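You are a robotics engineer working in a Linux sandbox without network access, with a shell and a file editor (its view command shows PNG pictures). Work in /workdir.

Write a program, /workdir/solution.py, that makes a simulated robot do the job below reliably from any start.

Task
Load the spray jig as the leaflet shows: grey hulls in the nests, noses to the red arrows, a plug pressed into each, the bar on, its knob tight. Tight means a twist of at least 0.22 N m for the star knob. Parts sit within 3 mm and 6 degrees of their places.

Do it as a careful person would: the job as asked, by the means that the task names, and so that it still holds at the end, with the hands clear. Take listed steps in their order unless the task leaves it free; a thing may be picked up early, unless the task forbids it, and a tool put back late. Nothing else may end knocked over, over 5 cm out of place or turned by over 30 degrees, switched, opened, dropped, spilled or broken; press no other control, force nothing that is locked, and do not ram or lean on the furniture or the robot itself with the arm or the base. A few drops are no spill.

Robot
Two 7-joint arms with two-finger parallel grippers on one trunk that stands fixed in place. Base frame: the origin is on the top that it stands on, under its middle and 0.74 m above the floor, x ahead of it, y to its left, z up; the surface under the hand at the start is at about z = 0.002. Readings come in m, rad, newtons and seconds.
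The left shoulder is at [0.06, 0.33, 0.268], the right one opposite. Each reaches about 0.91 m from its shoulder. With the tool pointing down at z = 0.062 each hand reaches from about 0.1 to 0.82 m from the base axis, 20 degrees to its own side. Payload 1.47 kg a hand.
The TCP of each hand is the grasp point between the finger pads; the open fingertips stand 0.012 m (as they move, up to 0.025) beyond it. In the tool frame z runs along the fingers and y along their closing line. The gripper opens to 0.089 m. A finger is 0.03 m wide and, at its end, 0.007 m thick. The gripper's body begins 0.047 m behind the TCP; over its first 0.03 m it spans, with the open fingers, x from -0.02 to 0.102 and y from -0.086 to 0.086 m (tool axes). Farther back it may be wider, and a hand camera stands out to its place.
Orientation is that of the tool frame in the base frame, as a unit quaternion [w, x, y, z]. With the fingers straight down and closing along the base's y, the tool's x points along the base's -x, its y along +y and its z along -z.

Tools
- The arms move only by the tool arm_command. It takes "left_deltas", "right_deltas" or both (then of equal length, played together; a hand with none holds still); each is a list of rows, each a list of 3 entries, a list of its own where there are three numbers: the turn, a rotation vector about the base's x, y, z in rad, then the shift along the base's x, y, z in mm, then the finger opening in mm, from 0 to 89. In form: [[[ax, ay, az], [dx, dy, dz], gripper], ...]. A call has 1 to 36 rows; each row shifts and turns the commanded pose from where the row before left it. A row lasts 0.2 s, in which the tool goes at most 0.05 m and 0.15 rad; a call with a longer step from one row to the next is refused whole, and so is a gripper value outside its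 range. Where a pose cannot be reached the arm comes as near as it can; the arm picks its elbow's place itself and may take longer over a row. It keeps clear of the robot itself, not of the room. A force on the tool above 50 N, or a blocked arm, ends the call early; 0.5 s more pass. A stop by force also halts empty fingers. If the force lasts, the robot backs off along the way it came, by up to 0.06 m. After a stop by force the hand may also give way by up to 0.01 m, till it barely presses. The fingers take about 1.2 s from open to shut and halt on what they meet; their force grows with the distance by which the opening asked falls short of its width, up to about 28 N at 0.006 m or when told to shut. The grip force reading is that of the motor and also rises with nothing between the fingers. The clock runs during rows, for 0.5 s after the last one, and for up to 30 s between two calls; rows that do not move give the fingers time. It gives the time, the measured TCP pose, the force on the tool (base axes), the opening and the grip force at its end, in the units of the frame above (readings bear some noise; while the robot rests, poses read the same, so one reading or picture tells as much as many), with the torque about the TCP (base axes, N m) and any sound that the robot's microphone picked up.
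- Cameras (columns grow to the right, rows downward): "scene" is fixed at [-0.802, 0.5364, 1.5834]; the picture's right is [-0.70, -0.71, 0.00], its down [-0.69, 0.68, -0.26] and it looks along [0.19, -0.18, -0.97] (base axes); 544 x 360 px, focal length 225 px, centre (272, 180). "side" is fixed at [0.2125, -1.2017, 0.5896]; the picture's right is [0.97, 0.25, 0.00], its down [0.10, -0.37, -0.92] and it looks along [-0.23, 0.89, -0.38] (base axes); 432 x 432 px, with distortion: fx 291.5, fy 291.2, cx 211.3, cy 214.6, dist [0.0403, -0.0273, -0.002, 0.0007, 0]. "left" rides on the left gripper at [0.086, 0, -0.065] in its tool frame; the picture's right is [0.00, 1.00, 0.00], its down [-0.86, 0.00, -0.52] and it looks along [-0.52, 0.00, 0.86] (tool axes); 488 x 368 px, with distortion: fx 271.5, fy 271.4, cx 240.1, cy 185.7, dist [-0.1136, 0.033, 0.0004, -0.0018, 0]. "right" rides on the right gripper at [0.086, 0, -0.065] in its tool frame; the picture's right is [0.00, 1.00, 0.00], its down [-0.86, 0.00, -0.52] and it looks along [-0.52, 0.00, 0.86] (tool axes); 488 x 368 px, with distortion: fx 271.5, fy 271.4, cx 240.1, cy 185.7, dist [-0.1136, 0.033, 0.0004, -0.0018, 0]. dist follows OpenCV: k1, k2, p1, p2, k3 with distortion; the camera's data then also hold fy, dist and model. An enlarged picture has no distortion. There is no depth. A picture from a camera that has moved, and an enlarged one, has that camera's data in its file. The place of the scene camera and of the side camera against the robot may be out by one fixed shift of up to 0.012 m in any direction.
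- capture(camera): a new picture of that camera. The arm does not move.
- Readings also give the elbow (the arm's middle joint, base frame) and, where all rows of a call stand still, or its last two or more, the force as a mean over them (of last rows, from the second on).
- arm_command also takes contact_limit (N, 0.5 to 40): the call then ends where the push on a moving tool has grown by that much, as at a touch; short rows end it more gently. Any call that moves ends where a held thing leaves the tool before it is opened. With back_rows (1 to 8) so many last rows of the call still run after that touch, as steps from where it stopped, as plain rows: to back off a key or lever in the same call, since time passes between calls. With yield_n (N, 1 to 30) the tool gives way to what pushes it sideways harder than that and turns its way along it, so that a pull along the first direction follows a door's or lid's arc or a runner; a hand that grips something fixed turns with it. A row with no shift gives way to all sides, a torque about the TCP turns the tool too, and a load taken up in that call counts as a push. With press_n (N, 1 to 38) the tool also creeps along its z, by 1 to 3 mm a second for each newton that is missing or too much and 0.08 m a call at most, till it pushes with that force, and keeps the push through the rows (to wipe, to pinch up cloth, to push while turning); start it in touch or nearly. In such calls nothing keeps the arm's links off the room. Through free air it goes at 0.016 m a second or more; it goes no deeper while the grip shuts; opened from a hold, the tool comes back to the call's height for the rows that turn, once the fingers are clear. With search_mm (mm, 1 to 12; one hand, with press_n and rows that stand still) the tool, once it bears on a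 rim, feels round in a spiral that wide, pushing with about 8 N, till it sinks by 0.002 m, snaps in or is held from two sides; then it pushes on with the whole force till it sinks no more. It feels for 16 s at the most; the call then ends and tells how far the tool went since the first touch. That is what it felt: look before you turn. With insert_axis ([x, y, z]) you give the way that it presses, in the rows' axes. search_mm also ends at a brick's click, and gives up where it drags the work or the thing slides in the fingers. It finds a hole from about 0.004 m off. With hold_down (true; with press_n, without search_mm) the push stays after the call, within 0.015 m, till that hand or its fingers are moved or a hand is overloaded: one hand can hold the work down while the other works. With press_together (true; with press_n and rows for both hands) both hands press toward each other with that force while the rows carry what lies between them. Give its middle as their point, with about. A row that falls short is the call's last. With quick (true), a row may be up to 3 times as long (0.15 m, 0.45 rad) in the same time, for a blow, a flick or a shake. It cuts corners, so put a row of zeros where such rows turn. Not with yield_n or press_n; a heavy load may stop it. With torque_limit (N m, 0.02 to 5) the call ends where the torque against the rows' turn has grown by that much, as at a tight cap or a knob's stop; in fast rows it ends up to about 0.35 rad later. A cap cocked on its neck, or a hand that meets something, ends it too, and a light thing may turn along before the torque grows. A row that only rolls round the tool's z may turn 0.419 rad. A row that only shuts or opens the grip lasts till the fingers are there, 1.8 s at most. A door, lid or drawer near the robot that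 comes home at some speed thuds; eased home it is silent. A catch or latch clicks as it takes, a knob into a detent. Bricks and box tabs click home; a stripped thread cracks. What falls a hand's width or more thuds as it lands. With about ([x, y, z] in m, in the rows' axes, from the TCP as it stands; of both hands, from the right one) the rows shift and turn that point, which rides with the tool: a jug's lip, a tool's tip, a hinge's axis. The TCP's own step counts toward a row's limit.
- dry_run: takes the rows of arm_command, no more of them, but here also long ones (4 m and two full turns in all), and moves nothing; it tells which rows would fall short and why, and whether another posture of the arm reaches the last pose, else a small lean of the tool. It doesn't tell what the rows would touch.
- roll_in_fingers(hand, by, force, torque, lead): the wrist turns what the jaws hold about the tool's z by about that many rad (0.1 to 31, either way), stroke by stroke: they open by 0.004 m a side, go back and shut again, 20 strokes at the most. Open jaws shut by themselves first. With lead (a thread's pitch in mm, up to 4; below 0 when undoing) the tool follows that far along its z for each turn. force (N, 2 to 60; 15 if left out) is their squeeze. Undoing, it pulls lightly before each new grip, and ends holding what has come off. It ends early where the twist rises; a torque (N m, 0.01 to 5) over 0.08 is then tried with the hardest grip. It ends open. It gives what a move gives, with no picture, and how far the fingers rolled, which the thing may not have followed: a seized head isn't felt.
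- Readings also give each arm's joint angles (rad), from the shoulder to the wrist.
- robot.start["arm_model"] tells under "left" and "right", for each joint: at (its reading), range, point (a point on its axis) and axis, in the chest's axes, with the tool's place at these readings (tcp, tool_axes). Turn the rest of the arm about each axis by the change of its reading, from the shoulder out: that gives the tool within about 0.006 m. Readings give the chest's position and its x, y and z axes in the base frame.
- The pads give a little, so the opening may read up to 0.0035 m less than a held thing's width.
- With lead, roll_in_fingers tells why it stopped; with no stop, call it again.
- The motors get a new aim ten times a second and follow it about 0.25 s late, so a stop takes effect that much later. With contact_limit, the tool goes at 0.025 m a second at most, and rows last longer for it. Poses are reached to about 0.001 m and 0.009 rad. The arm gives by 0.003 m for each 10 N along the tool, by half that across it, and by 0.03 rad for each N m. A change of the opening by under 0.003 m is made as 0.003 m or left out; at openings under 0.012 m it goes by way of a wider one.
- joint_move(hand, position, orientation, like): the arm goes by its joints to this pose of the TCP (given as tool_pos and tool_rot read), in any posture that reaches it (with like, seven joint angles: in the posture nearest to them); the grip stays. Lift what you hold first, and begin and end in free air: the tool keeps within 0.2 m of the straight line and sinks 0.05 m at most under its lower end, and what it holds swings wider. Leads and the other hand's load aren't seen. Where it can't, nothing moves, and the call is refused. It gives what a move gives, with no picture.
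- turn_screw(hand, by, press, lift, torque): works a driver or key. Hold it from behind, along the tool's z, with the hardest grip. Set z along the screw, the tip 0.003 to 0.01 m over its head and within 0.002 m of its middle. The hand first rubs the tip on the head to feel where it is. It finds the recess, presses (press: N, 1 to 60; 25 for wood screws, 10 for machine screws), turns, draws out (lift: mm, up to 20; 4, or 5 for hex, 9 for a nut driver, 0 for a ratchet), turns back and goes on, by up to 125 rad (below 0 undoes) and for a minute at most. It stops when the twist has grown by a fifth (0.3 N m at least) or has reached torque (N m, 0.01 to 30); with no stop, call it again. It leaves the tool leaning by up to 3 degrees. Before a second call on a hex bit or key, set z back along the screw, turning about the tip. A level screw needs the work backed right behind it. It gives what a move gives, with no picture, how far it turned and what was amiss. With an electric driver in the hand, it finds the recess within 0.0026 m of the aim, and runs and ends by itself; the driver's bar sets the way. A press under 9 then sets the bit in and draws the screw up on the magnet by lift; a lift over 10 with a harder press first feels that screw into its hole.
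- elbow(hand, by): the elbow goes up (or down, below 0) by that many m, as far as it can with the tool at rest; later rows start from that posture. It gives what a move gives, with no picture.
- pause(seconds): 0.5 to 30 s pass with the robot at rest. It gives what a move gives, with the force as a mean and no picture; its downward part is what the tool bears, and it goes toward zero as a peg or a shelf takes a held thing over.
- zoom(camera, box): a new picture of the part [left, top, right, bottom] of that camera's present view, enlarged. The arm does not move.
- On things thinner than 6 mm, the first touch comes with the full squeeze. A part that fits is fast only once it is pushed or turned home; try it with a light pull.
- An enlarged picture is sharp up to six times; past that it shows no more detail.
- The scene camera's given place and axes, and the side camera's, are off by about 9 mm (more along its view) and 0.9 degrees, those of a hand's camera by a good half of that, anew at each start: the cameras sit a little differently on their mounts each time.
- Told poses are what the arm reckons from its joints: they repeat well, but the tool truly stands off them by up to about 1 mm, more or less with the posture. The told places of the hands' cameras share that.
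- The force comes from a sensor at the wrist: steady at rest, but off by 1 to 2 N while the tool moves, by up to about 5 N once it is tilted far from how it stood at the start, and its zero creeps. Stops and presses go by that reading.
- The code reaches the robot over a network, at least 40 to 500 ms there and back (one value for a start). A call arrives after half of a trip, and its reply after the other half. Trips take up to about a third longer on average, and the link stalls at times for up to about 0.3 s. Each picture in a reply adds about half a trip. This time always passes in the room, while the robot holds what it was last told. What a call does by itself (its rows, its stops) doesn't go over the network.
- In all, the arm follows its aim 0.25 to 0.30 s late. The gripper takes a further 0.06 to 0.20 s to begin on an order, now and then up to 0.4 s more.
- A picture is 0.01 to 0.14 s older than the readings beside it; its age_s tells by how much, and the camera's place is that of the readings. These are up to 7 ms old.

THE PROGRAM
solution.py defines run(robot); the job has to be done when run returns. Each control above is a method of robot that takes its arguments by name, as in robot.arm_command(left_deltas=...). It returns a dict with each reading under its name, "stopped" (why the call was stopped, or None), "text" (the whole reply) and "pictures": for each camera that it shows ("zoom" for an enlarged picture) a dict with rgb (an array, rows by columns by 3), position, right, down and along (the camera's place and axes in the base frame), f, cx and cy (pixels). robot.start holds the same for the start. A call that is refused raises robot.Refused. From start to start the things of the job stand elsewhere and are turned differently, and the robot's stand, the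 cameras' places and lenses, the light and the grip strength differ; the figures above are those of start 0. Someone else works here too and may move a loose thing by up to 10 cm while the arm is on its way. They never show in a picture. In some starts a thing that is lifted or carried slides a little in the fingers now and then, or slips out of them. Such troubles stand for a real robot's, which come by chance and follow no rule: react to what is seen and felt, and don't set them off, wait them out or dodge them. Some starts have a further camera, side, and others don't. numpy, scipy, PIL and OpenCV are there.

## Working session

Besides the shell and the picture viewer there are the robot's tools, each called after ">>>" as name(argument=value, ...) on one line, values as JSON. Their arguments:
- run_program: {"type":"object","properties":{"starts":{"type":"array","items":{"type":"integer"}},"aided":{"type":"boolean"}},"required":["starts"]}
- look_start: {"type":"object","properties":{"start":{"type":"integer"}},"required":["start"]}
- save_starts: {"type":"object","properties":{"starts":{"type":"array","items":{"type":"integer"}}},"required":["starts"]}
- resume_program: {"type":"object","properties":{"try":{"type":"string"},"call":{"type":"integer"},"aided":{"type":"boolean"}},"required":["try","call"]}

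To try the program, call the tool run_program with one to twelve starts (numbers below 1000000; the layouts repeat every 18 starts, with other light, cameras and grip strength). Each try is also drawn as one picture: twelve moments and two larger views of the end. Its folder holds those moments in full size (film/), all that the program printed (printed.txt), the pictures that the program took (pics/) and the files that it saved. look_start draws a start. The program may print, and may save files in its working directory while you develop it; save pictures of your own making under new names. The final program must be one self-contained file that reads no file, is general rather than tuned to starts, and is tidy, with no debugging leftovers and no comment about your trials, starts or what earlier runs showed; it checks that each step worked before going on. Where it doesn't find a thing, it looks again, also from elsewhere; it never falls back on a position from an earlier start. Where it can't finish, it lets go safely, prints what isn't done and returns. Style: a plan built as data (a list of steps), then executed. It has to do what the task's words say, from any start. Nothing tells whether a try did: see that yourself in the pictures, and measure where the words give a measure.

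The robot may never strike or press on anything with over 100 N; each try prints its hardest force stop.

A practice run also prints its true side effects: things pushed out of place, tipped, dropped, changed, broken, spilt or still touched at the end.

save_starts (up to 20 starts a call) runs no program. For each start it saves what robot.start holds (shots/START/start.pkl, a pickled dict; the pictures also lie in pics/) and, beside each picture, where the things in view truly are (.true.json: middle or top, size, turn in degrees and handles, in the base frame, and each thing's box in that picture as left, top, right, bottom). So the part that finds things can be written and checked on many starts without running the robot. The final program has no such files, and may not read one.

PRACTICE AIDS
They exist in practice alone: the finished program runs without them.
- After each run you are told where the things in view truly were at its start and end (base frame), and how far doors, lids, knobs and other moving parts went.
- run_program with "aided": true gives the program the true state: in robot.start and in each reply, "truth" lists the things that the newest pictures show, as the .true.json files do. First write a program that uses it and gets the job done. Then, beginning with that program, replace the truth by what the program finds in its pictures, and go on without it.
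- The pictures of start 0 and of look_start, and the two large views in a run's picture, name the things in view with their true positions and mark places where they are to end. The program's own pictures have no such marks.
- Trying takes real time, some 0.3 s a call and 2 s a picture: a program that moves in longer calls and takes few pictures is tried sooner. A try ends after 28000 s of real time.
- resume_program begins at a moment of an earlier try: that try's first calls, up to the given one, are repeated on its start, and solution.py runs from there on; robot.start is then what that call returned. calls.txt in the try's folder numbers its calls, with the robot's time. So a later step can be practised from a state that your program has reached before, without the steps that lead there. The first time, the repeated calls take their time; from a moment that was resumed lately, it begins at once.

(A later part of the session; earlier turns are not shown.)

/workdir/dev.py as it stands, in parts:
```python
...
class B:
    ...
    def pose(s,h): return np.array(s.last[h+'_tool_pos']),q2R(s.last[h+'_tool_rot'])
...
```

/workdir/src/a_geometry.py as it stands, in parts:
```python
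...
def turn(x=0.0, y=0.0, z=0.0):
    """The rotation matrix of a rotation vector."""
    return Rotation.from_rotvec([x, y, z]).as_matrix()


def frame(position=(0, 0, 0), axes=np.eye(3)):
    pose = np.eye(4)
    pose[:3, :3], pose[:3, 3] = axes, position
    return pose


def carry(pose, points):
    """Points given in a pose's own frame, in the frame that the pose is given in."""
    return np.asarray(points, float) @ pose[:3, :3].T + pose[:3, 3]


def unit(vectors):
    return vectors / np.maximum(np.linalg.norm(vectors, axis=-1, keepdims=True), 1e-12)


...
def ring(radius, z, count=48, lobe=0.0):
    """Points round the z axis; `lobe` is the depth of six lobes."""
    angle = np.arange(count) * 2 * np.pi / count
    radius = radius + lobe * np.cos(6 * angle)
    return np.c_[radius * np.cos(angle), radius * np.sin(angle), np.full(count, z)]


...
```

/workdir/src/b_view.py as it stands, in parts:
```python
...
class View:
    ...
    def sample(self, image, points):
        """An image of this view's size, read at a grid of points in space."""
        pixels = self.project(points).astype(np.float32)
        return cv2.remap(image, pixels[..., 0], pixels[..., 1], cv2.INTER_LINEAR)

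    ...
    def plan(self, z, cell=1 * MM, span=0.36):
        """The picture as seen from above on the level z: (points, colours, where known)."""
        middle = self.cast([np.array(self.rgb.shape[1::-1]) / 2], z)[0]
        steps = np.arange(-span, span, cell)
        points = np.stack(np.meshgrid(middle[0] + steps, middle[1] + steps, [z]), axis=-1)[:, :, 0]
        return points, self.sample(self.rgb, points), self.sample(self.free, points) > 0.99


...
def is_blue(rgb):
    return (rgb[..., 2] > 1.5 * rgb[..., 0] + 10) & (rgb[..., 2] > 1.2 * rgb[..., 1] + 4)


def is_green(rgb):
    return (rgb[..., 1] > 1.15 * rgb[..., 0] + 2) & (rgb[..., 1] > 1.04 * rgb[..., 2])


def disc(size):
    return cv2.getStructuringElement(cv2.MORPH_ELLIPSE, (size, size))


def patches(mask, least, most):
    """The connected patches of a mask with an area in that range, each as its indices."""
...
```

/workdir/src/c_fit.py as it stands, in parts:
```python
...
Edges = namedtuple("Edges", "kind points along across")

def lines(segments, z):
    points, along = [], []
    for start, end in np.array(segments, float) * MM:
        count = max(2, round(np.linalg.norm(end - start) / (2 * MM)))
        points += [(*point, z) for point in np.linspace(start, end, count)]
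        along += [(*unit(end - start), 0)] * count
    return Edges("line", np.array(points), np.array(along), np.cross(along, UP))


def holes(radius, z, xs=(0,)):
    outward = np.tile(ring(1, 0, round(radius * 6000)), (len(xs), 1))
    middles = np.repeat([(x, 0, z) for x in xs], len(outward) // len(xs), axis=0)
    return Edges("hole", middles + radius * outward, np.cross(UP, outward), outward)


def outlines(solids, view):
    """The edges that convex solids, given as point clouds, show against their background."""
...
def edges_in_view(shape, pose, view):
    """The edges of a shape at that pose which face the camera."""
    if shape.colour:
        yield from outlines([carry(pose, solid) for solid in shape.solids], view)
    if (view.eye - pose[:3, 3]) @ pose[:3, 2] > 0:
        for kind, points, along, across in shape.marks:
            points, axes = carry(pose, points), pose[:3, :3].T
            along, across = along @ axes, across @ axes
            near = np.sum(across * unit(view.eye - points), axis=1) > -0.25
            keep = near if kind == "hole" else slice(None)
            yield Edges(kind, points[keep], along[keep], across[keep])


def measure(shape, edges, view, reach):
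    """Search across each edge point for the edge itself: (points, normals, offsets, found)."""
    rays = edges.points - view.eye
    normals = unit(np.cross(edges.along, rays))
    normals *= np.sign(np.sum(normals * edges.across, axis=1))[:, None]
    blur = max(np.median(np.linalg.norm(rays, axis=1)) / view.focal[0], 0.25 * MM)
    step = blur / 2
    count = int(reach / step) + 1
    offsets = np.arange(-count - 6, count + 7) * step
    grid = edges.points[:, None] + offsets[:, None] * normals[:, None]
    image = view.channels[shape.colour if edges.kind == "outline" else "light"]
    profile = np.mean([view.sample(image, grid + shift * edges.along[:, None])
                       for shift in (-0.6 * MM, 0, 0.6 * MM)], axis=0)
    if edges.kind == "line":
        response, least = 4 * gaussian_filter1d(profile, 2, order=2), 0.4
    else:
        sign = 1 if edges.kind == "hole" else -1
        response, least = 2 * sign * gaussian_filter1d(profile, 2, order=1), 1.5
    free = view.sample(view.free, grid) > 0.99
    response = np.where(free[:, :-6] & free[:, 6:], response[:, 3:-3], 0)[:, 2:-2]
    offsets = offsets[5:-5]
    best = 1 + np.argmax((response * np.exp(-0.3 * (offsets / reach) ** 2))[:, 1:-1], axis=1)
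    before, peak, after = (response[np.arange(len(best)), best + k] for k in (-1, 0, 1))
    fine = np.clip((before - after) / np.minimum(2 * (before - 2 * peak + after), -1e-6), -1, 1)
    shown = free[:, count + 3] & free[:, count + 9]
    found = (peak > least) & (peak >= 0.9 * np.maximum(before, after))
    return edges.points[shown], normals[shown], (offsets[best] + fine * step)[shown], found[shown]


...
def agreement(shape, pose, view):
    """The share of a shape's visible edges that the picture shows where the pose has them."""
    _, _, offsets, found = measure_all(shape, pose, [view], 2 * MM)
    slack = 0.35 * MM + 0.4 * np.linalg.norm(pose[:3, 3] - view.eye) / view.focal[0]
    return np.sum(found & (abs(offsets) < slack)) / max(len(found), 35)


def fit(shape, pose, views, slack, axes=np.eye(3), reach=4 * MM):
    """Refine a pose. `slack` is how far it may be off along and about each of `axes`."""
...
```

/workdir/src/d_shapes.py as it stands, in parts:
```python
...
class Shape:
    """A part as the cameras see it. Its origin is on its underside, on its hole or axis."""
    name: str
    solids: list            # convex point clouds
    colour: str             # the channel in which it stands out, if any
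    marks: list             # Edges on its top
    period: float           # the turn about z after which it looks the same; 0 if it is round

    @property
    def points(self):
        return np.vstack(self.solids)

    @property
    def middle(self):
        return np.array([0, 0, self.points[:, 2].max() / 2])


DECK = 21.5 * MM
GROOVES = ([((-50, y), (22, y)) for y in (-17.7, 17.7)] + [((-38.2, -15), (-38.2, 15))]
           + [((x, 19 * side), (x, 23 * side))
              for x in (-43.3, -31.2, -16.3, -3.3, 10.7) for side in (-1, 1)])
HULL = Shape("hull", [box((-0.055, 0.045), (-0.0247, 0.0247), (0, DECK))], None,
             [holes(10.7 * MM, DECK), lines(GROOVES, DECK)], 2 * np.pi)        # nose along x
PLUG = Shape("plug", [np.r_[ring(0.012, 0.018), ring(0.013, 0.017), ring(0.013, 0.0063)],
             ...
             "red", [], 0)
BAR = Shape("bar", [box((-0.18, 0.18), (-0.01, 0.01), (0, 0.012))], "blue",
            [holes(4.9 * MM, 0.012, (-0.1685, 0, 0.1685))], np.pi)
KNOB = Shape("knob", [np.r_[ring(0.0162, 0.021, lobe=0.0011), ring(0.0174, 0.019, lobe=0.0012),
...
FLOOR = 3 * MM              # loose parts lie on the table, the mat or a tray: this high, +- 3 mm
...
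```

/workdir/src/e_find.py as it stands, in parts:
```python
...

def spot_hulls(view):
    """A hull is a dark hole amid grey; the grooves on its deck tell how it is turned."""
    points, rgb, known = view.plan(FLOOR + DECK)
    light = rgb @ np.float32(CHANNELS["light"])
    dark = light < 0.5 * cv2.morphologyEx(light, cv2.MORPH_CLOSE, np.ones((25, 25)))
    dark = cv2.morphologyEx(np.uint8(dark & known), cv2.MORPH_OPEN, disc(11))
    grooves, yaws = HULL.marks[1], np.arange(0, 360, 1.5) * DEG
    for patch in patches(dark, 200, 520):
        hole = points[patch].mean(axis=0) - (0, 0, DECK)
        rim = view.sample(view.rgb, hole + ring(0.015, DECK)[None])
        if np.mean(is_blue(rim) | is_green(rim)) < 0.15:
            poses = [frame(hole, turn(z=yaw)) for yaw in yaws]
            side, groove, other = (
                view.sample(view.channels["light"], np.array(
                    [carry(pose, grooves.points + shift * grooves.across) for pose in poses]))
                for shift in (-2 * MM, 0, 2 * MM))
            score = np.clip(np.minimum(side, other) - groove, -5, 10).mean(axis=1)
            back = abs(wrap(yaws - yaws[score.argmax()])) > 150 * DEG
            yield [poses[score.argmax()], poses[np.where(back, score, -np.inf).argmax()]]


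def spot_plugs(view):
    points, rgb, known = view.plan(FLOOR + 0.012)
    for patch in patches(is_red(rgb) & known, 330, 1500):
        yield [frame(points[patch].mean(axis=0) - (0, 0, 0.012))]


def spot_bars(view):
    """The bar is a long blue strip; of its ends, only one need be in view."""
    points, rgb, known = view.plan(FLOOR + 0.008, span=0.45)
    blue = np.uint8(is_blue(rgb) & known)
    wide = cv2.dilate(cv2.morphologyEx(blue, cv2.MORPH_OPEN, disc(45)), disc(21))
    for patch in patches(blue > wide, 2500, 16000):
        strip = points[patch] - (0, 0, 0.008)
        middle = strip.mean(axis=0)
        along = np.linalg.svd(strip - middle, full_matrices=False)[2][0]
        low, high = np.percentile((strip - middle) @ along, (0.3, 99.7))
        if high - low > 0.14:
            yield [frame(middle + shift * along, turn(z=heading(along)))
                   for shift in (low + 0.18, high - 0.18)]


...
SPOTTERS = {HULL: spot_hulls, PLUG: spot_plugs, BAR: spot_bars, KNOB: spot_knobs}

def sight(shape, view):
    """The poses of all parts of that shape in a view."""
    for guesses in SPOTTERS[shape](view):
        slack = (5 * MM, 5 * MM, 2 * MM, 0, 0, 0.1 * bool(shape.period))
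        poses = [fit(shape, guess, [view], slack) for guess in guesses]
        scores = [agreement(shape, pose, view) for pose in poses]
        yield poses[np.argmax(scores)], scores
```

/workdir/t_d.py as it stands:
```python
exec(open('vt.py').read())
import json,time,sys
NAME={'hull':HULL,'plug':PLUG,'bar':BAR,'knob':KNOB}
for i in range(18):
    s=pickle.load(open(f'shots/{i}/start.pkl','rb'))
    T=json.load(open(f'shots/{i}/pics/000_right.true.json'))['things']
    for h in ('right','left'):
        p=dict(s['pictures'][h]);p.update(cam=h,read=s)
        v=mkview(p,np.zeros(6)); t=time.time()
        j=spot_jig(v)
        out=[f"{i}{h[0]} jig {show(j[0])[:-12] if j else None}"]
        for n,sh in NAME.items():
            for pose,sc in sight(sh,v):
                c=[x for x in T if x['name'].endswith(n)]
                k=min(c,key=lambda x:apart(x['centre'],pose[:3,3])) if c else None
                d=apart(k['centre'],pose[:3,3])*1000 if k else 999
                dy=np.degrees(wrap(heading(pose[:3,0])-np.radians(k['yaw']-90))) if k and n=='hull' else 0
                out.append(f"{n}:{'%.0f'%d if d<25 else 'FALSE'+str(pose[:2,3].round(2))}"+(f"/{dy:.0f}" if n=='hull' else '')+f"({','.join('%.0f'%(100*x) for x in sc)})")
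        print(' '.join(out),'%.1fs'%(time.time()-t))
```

```bash
cd /workdir && df -h . | tail -1; ls runs/006_start0/pics | head; cat runs/006_start0/pics/*right.json | head -c 900; echo; cat runs/008_start1/printed.txt | head -30; cat runs/007_start0/printed.txt | tail -22; cat shots/0/pics/000_right.true.json | head -c 1200
```

```text
/dev/vda        252G  1.6G   80G   2% /
000_left.json
000_left.png
000_right.json
000_right.png
000_scene.json
000_scene.png
000_side.json
000_side.png
011_right.json
011_right.png
{"position": [0.2325, -0.0389, 0.4375], "right": [-0.0014, 1.0, -0.0015], "down": [0.8562, 0.002, 0.5165], "along": [0.5165, -0.0006, -0.8562], "f": 271.5, "cx": 240.1, "cy": 185.7, "fy": 271.4, "dist": [-0.1136, 0.033, 0.0004, -0.0018, 0], "model": "radial", "age_s": 0.036}{"position": [0.5742, -0.3077, 0.171], "right": [0.11, -0.994, -0.0005], "down": [-0.8522, -0.0946, 0.5146], "along": [-0.5115, -0.0562, -0.8575], "f": 271.5, "cx": 240.1, "cy": 185.7, "fy": 271.4, "dist": [-0.1136, 0.033, 0.0004, -0.0018, 0], "model": "radial", "age_s": 0.049}{"position": [0.4269, -0.0628, 0.1162], "right": [0.0002, -1.0, 0.0017], "down": [-0.8564, 0.0007, 0.5164], "along": [-0.5164, -0.0016, -0.8564], "f": 271.5, "cx": 240.1, "cy": 185.7, "fy": 271.4, "dist": [-0.1136, 0.033, 0.0004, -0.0018, 0], "model": "radial", "age_s": 0.044}{"position": [0.4274, -0.0623, 0.1048], "right": [0.0003, -1.0, 0.0008
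right [0.022, -0.182] 0:3 (3: body;  0.093 m and 0.0 rad; no clear posture reaches the last pose from here; it does with the tool turned by [-0.262, 0.0, 0.0] rad about the base axes) | -60:3 (3: joint 2, 4 at its end ;  0.049 m and 0.0 rad; ALT) | -120:3 (3: joint 2, 4 at its end ;  0.047 m and 0.0 rad; ALT) | -180:3 (3: body;  0.096 m and 0.0 rad; no clear posture reaches the last pose from here; it does with the tool turned by [-0.192, -0.192, 0.0] rad about the base axes) | -240:2, 3 (2: body;  0.025 m and 0.0 rad; no clear posture reaches the last pose from here; it does with the tool turned by [-0.227, -0.122, 0.0] rad about the base axes) | -300:2, 3 (2: body;  0.099 m and 0.0 rad; ALT)
right [0.108, -0.02] 0:3 (3: body;  0.045 m and 0.0 rad; no clear posture reaches the last pose from here; it does with the tool turned by [-0.192, 0.192, 0.0] rad about the base axes) | -60:OK | -120:OK | -180:OK | -240:OK | -300:OK
right [0.125, 0.032] 0:OK | -60:OK | -120:OK | -180:OK | -240:OK | -300:OK
right [0.141, 0.087] 0:OK | -60:OK | -120:OK | -180:OK | -240:OK | -300:OK
right [0.179, -0.23] 0:3 (3: joint 2, 4 at its end ;  0.04 m and 0.0 rad; ALT) | -60:3 (3: joint 2, 4 at its end ;  0.04 m and 0.0 rad; no clear posture reaches the last pose from here; it does with the tool turned by [-0.122, 0.227, 0.0] rad about the base axes) | -120:3 (3: joint 2, 4 at its end ;  0.04 m and 0.0 rad; ALT) | -180:3 (3: joint 2, 4 at its end ;  0.04 m and 0.0 rad; ALT) | -240:3 (3: joint 2, 4 at its end ;  0.04 m and 0.0 rad; no clear posture reaches the last pose from here; it does with the tool turned by [-0.244, 0.07, 0.0] rad about the base axes) | -300:3 (3: body;  0.115 m and 0.0 rad; no clear posture reaches the last pose from here; it does with the tool turned by [-0.227, 0.14, 0.0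] rad about the base axes)
right [0.164, -0.175] 0:OK | -60:OK | -120:OK | -180:OK | -240:OK | -300:3 (3: body;  0.057 m and 0.0 rad; ALT)
right [0.08, -0.12] 0:OK | -60:OK | -120:OK | -180:OK | -240:OK | -300:3 (3: body;  0.078 m and 0.0 rad; ALT)
right [0.0, -0.12] 0:OK | -60:OK | -120:OK | -180:OK | -240:OK | -300:3 (3: body;  0.085 m and 0.0 rad; no clear posture reaches the last pose from here; it does with the tool turned by [-0.14, -0.227, 0.0] rad about the base axes)
left [0.022, -0.182] 0:2, 3 (2: the arm would meet the other arm;  0.086 m and 0.0 rad; no clear posture reaches the last pose from here; it does with the tool turned by [-0.262, 0.0, 0.0] rad about the base axes) | 60:2, 3 (2: the arm would meet the other arm;  0.114 m and 0.0 rad; no clear posture reaches the last pose from here; it does with the tool turned by [-0.454, 0.262, 0.0] rad about the base axes) | 120:2, 3 (2: the arm would meet the other arm;  0.074 m and 0.0 rad; no clear posture reaches the last pose from here; it does with the tool turned by [-0.227, -0.14, 0.0] rad about the base axes) | 180:2, 3 (2: body;  0.086 m and 0.0 rad; no clear posture reaches the last pose from here; it does with the tool turned by [-0.192, -0.192, 0.0] rad about the base axes) | 240:2, 3 (2: the arm would meet the other arm;  0.063 m and 0.0 rad; no clear posture reaches the last pose from here; it does with the tool turned by [-0.122, -0.227, 0.0] rad about the base axes) | 300:2, 3 (2: body;  0.077 m and 0.0 rad; no clear posture reaches the last pose from here; it does with the tool turned by [-0.14, 0.227, 0.0] rad about the base axes)
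left [0.108, -0.02] 0:3 (3: body;  0.048 m and 0.0 rad; no clear posture reaches the last pose from here; it does with the tool turned by [-0.192, 0.192, 0.0] rad about the base axes) | 60:OK | 120:OK | 180:OK | 240:OK | 300:OK
left [0.125, 0.032] 0:OK | 60:OK | 120:OK | 180:OK | 240:OK | 300:OK
left [0.141, 0.087] 0:OK | 60:OK | 120:OK | 180:OK | 240:OK | 300:OK
left [0.179, -0.23] 0:2, 3 (2: the arm would meet the other arm;  0.046 m and 0.0 rad; ALT) | 60:3 (3: the arm would meet the other arm;  0.113 m and 0.0 rad; no clear posture reaches the last pose from here; it does with the tool turned by [-0.227, 0.122, 0.0] rad about the base axes) | 120:3 (3: body;  0.004 m and 0.0 rad; no clear posture reaches the last pose from here; it does with the tool turned by [-0.227, -0.14, 0.0] rad about the base axes) | 180:OK | 240:OK | 300:3 (3: the arm would meet the other arm;  0.038 m and 0.0 rad; no clear posture reaches the last pose from here; it does with the tool turned by [-0.14, 0.227, 0.0] rad about the base axes)
left [0.164, -0.175] 0:OK | 60:2 (2: the arm would meet the other arm;  0.033 m and 0.0 rad; ALT) | 120:OK | 180:OK | 240:OK | 300:OK
left [0.08, -0.12] 0:OK | 60:2 (2: the arm would meet the other arm;  0.029 m and 0.0 rad; ALT) | 120:OK | 180:OK | 240:OK | 300:3 (3: body;  0.028 m and 0.0 rad; ALT)
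left [0.0, -0.12] 0:OK | 60:OK | 120:2 (2: the arm would meet the other arm;  0.036 m and 0.0 rad; ALT) | 180:OK | 240:OK | 300:2, 3 (2: body;  0.061 m and 0.0 rad; ALT)
roll 214.0 [0.315, 0.0595, 0.0929] F [0.3, -0.1, 0.1] T [0.02, 0.05, -0.01] w 0.0484 0.0  {'fingers rolled': 14.992, 'strokes': 7}
[0.517, 0.201, 0.482, 2.25, -0.157, 0.707, 0.407] [0.0, 0.939, 0.344, 0.008] ['time_s: 214.0', 'stops so far: 1, the hardest at 50 N', 'fingers rolled: 14.992', 'strokes: 7']
roll 271.7 [0.3147, 0.0591, 0.0907] F [0.4, 0.2, 0.5] T [-0.02, 0.06, -0.01] w 0.0484 0.1  {'fingers rolled': 14.992, 'strokes': 6}
[0.81, 0.183, 0.185, 2.255, -0.066, 0.691, 2.775] [0.009, -0.647, 0.762, -0.002] ['time_s: 271.7', 'stops so far: 1, the hardest at 50 N', 'fingers rolled: 14.992', 'strokes: 6']
roll 321.5 [0.315, 0.0597, 0.0891] F [-0.2, -0.3, 0.4] T [0.05, -0.02, -0.01] w 0.0484 0.1 the twist at the wrist rose to the torque asked for {'fingers rolled': 7.662, 'strokes': 5}
[0.576, 0.204, 0.424, 2.25, -0.152, 0.696, 0.48] [0.001, 0.951, 0.309, 0.01] ['time_s: 321.5', 'stops so far: 1, the hardest at 50 N', 'fingers rolled: 7.662', 'strokes: 5', 'stopped: the twist at the wrist rose to the torque asked for']
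roll 335.5 [0.3151, 0.0597, 0.089] F [0.0, 0.0, 0.2] T [0.01, 0.02, -0.02] w 0.0484 0.1 the twist at the wrist rose to the torque asked for {'fingers rolled': 0.017, 'strokes': 2}
[0.581, 0.204, 0.417, 2.25, -0.148, 0.698, 0.536] [0.001, 0.96, 0.28, 0.009] ['time_s: 335.5', 'stops so far: 1, the hardest at 50 N', 'fingers rolled: 0.017', 'strokes: 2', 'stopped: the twist at the wrist rose to the torque asked for']
{"time_s": 0.0, "things": [{"name": "primed hull", "centre": [0.313, 0.486, 0.017], "size": [0.05, 0.104, 0.022], "yaw": -70.0, "tilt": 0, "foot_top_z": [0.006, 0.028]}, {"name": "primed hull", "centre": [0.338, 0.408, 0.017], "size": [0.05, 0.104, 0.022], "yaw": -75.0, "tilt": 0, "foot_top_z": [0.006, 0.028], "box": [480, 85, 493, 141]}, {"name": "primed hull", "centre": [0.456, -0.237, 0.017], "size": [0.05, 0.104, 0.022], "yaw": 100.0, "tilt": 0, "foot_top_z": [0.006, 0.028], "box": [101, 141, 150, 196]}, {"name": "primed hull", "centre": [0.468, -0.318, 0.017], "size": [0.05, 0.104, 0.022], "yaw": -84.0, "tilt": 0, "foot_top_z": [0.006, 0.028], "box": [62, 149, 109, 203]}, {"name": "clamp bar", "centre": [0.438, 0.065, 0.008], "size": [0.36, 0.02, 0.012], "yaw": -96.0, "tilt": 0, "foot_top_z": [0.002, 0.014], "box": [194, 142, 396, 173]}, {"name": "masking plug", "centre": [0.224, 0.372, 0.015], "size": [0.026, 0.026, 0.018], "yaw": -72.0, "tilt": 0, "foot_top_z": [0.006, 0.024]}, {"name": "masking plug", "centre": [0.338, -0.254, 0.015], "size": [0.026, 0.026, 0.018], "yaw": -82.0, "tilt": 0, "foot_top_z": [0.006, 0.024], "box": [91, 94, 111, 113]}, {"name": "masking plug", "c
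```

```bash
cd /workdir && python3 - <<'E'
p='/workdir/src/c_fit.py'; s=open(p).read()
s=s.replace('''def lines(segments, z):
    points, along = [], []
    for start, end in np.array(segments, float) * MM:
        count = max(2, round(np.linalg.norm(end - start) / (2 * MM)))
        points += [(*point, z) for point in np.linspace(start, end, count)]
        along += [(*unit(end - start), 0)] * count
    return Edges("line", np.array(points), np.array(along), np.cross(along, UP))
''','''def straights(kind, segments, z, spacing=2 * MM):
    """Level edges between points given in mm; an outline runs anticlockwise."""
    points, along = [], []
    for start, end in np.array(segments, float) * MM:
        count = max(2, round(np.linalg.norm(end - start) / spacing))
        points += [(*point, z) for point in np.linspace(start, end, count)]
        along += [(*unit(end - start), 0)] * count
    return Edges(kind, np.array(points), np.array(along), np.cross(along, UP))
''')
s=s.replace('''    if shape.colour:
        yield from outlines([carry(pose, solid) for solid in shape.solids], view)
    if (view.eye - pose[:3, 3]) @ pose[:3, 2] > 0:''','''    if not shape.marks:
        yield from outlines([carry(pose, solid) for solid in shape.solids], view)
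    elif (view.eye - pose[:3, 3]) @ pose[:3, 2] > 0:''')
s=s.replace('''        response, least = 2 * sign * gaussian_filter1d(profile, 2, order=1), 1.5''','''        response, least = 2 * sign * gaussian_filter1d(profile, 2, order=1), 2.5''')
open(p,'w').write(s)
p='/workdir/src/d_shapes.py'; s=open(p).read()
s=s.replace('''lines(GROOVES, DECK)]''','''straights("line", GROOVES, DECK)]''')
s=s.replace('''BAR = Shape("bar", [box((-0.18, 0.18), (-0.01, 0.01), (0, 0.012))], "blue",
            [holes(4.9 * MM, 0.012, (-0.1685, 0, 0.1685))], np.pi)''','''BAR_RIM = [((-178, -10), (178, -10)), ((180, -8), (180, 8)),
           ((178, 10), (-178, 10)), ((-180, 8), (-180, -8))]
BAR = Shape("bar", [box((-0.18, 0.18), (-0.01, 0.01), (0, 0.012))], "blue",
            [holes(4.9 * MM, 0.012, (-0.1685, 0, 0.1685)),
             straights("outline", BAR_RIM, 0.012, 4 * MM)], np.pi)''')
s=s.replace('''    marks: list             # Edges on its top''','''    marks: list             # Edges on its top; without any, it is known by its outline''')
open(p,'w').write(s)
p='/workdir/src/e_find.py'; s=open(p).read()
a=s.index('def spot_hulls'); b=s.index('def spot_plugs')
s=s[:a]+'''def groove_depth(view, poses):
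    """How clearly the picture shows the grooves of a hull's deck at each of these poses."""
    grooves = HULL.marks[1]
    grids = [np.array([carry(pose, grooves.points + shift * grooves.across) for pose in poses])
             for shift in (-2 * MM, 0, 2 * MM)]
    side, groove, other = (view.sample(view.channels["light"], grid) for grid in grids)
    shown = view.sample(view.free, grids[1]) > 0.99
    return np.mean(np.clip(np.minimum(side, other) - groove, -5, 10) * shown, axis=1)


def spot_hulls(view):
    """A hull is a dark hole amid grey; the grooves on its deck tell how it is turned."""
    points, rgb, known = view.plan(FLOOR + DECK)
    light = rgb @ np.float32(CHANNELS["light"])
    dark = light < 0.5 * cv2.morphologyEx(light, cv2.MORPH_CLOSE, np.ones((25, 25)))
    dark = cv2.morphologyEx(np.uint8(dark & known), cv2.MORPH_OPEN, disc(11))
    for patch in patches(dark, 200, 520):
        hole = points[patch].mean(axis=0) - (0, 0, DECK)
        rim = view.sample(view.rgb, hole + ring(0.015, DECK)[None])
        if np.mean(is_blue(rim) | is_green(rim)) < 0.15:
            poses = [frame(hole, turn(z=yaw * DEG)) for yaw in np.arange(0, 360, 1.5)]
            best = poses[np.argmax(groove_depth(view, poses))]
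            yield [best, best @ frame(axes=turn(z=np.pi))]


'''+s[b:]
s=s.replace('''    wide = cv2.dilate(cv2.morphologyEx(blue, cv2.MORPH_OPEN, disc(45)), disc(21))
''','''    wide = cv2.morphologyEx(blue, cv2.MORPH_OPEN, np.ones((41, 41)))
    wide = cv2.dilate(wide, np.ones((31, 31))) | cv2.dilate(np.uint8(~known), np.ones((9, 9)))
''')
s=s.replace('''        if high - low > 0.14:''','''        if high - low > 0.15 and len(strip) * MM ** 2 > 0.014 * (high - low):''')
a=s.index('def sight')
s=s[:a]+'''def sight(shape, view):
    """The poses of all parts of that shape which a view shows standing upright."""
    for guesses in SPOTTERS[shape](view):
        slack = (5 * MM, 5 * MM, 2 * MM, 0, 0, 0.1 * bool(shape.period))
        poses = [fit(shape, guess, [view], slack) for guess in guesses]
        scores = [agreement(shape, pose, view) for pose in poses]
        best = np.argmax(groove_depth(view, poses) if shape is HULL else scores)
        if scores[best] > 0.5:
            yield poses[best]
'''
open(p,'w').write(s)
p='/workdir/t_d.py'; s=open(p).read()
s=s.replace("for pose,sc in sight(sh,v):","for pose in sight(sh,v):\n                sc=[agreement(sh,pose,v)]+(list(groove_depth(v,[pose,pose@frame(axes=turn(z=np.pi))])/10) if n=='hull' else [])\n                if pose[0,3]>0.55: continue")
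open(p,'w').write(s)
E
python3 t_d.py
```

```text
0r jig [310.7  56.2   0. ] yaw -179.8  hull:7/2(56,7,-9) hull:5/0(87,17,-5) plug:7(81) plug:6(76) bar:6(67) 0.7s
0l jig None hull:5/87(50,-12,-14) hull:4/0(66,-7,-11) bar:2(59) 0.5s
1r jig [322.5  12.3   0. ] yaw -179.6  hull:8/0(84,25,10) hull:14/0(91,32,9) plug:11(71) plug:10(66) bar:8(60) 0.6s
1l jig None hull:7/-0(88,40,18) hull:7/-0(85,41,23) bar:3(99) 0.6s
2r jig None hull:6/0(78,39,25) hull:9/0(89,58,30) bar:6(74) 0.4s
2l jig [364.  -36.5   0. ] yaw -180.0  hull:9/1(74,1,-8) hull:9/-0(80,12,4) plug:9(100) plug:11(100) bar:3(57) 0.6s
3r jig None hull:8/0(82,31,17) hull:1/0(93,31,16) bar:5(56) 0.6s
3l jig None bar:8(100) 0.6s
4r jig None hull:14/-0(93,57,34) hull:5/-0(91,57,29) bar:11(95) 0.5s
4l jig [324.5   6.8   0. ] yaw 179.9  hull:8/-1(81,19,9) hull:8/1(67,18,11) plug:12(100) bar:9(54) 0.5s
5r jig [367.6 -43.    0. ] yaw 180.0  hull:3/-0(83,41,21) hull:8/-0(87,38,19) plug:5(74) plug:4(70) bar:3(79) 0.4s
5l jig [362.3 -42.5   0. ] yaw -179.7  hull:13/0(76,30,19) hull:15/-0(70,29,15) bar:15(82) 0.4s
6r jig None hull:1/-0(82,34,23) hull:8/-1(86,27,8) bar:4(59) 0.5s
6l jig [375.6 -45.1   0. ] yaw -179.4  hull:7/0(79,35,20) hull:7/0(79,39,20) plug:10(100) plug:9(90) bar:11(84) 0.6s
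7r jig [368.7  13.7   0. ] yaw -179.8  hull:5/0(78,30,12) hull:11/2(72,21,6) plug:6(76) bar:7(59) 0.6s
7l jig [361.9   8.6   0. ] yaw -179.8  hull:6/1(77,-4,-8) hull:8/1(76,20,5) plug:7(100) bar:3(69) 0.6s
8r jig None hull:14/-2(66,-1,-7) hull:11/-0(61,-1,-13) bar:7(76) 0.5s
8l jig None hull:8/1(78,17,9) hull:10/-0(76,29,14) plug:5(67) plug:8(63) bar:1(86) 0.6s
9r jig None hull:2/0(80,38,28) hull:7/0(91,51,35) bar:3(91) 0.6s
9l jig None hull:10/0(81,32,15) bar:5(91) 0.4s
10r jig [363.9 -38.1   0. ] yaw 179.3  hull:12/-1(86,43,30) hull:8/-1(92,56,26) plug:8(64) plug:6(69) bar:6(74) knob:3(93) 0.5s
10l jig None hull:9/0(74,15,4) hull:11/0(78,18,9) bar:3(70) 0.4s
11r jig [366.8  15.5   0. ] yaw 179.6  hull:5/0(77,38,21) hull:6/-1(91,69,29) plug:2(93) plug:3(90) bar:5(97) 0.4s
11l jig None hull:2/-0(87,40,20) hull:4/-0(87,47,22) bar:9(71) 0.4s
12r jig None hull:9/-0(84,48,31) hull:1/-0(83,25,5) bar:4(82) 0.5s
12l jig [371.6 -37.6   0. ] yaw -180.0  hull:5/0(89,50,27) hull:7/-1(75,42,17) plug:7(81) bar:3(82) 0.7s
13r jig None hull:1/-0(84,52,29) hull:6/-0(89,61,35) bar:2(93) 0.6s
13l jig None hull:2/0(85,30,8) hull:4/1(84,23,12) bar:4(69) 0.5s
14r jig None hull:4/0(91,53,27) hull:7/0(99,51,28) bar:14(80) 0.5s
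14l jig [366.6 -44.1   0. ] yaw -179.7  hull:4/-1(68,3,-9) hull:5/-0(69,26,21) plug:3(100) plug:2(91) bar:3(69) 0.7s
15r jig None hull:13/0(81,48,35) hull:6/-0(98,41,31) bar:10(85) 0.7s
15l jig None hull:6/-0(80,30,22) bar:4(96) 0.7s
16r jig None hull:2/0(86,42,29) hull:6/-0(93,59,30) plug:3(71) plug:4(71) bar:1(82) 0.6s
16l jig [359.5 -35.    0. ] yaw -179.7  hull:17/178(53,-13,-14) hull:20/-177(58,-10,-16) plug:16(100) bar:10(53) 0.6s
17r jig [359.9  61.9   0. ] yaw 179.5  hull:10/0(84,45,22) hull:2/-0(93,63,24) plug:8(88) plug:7(86) bar:6(79) 0.4s
17l jig None hull:15/0(71,16,6) hull:12/-0(84,31,23) plug:14(65) plug:10(63) 0.3s
```

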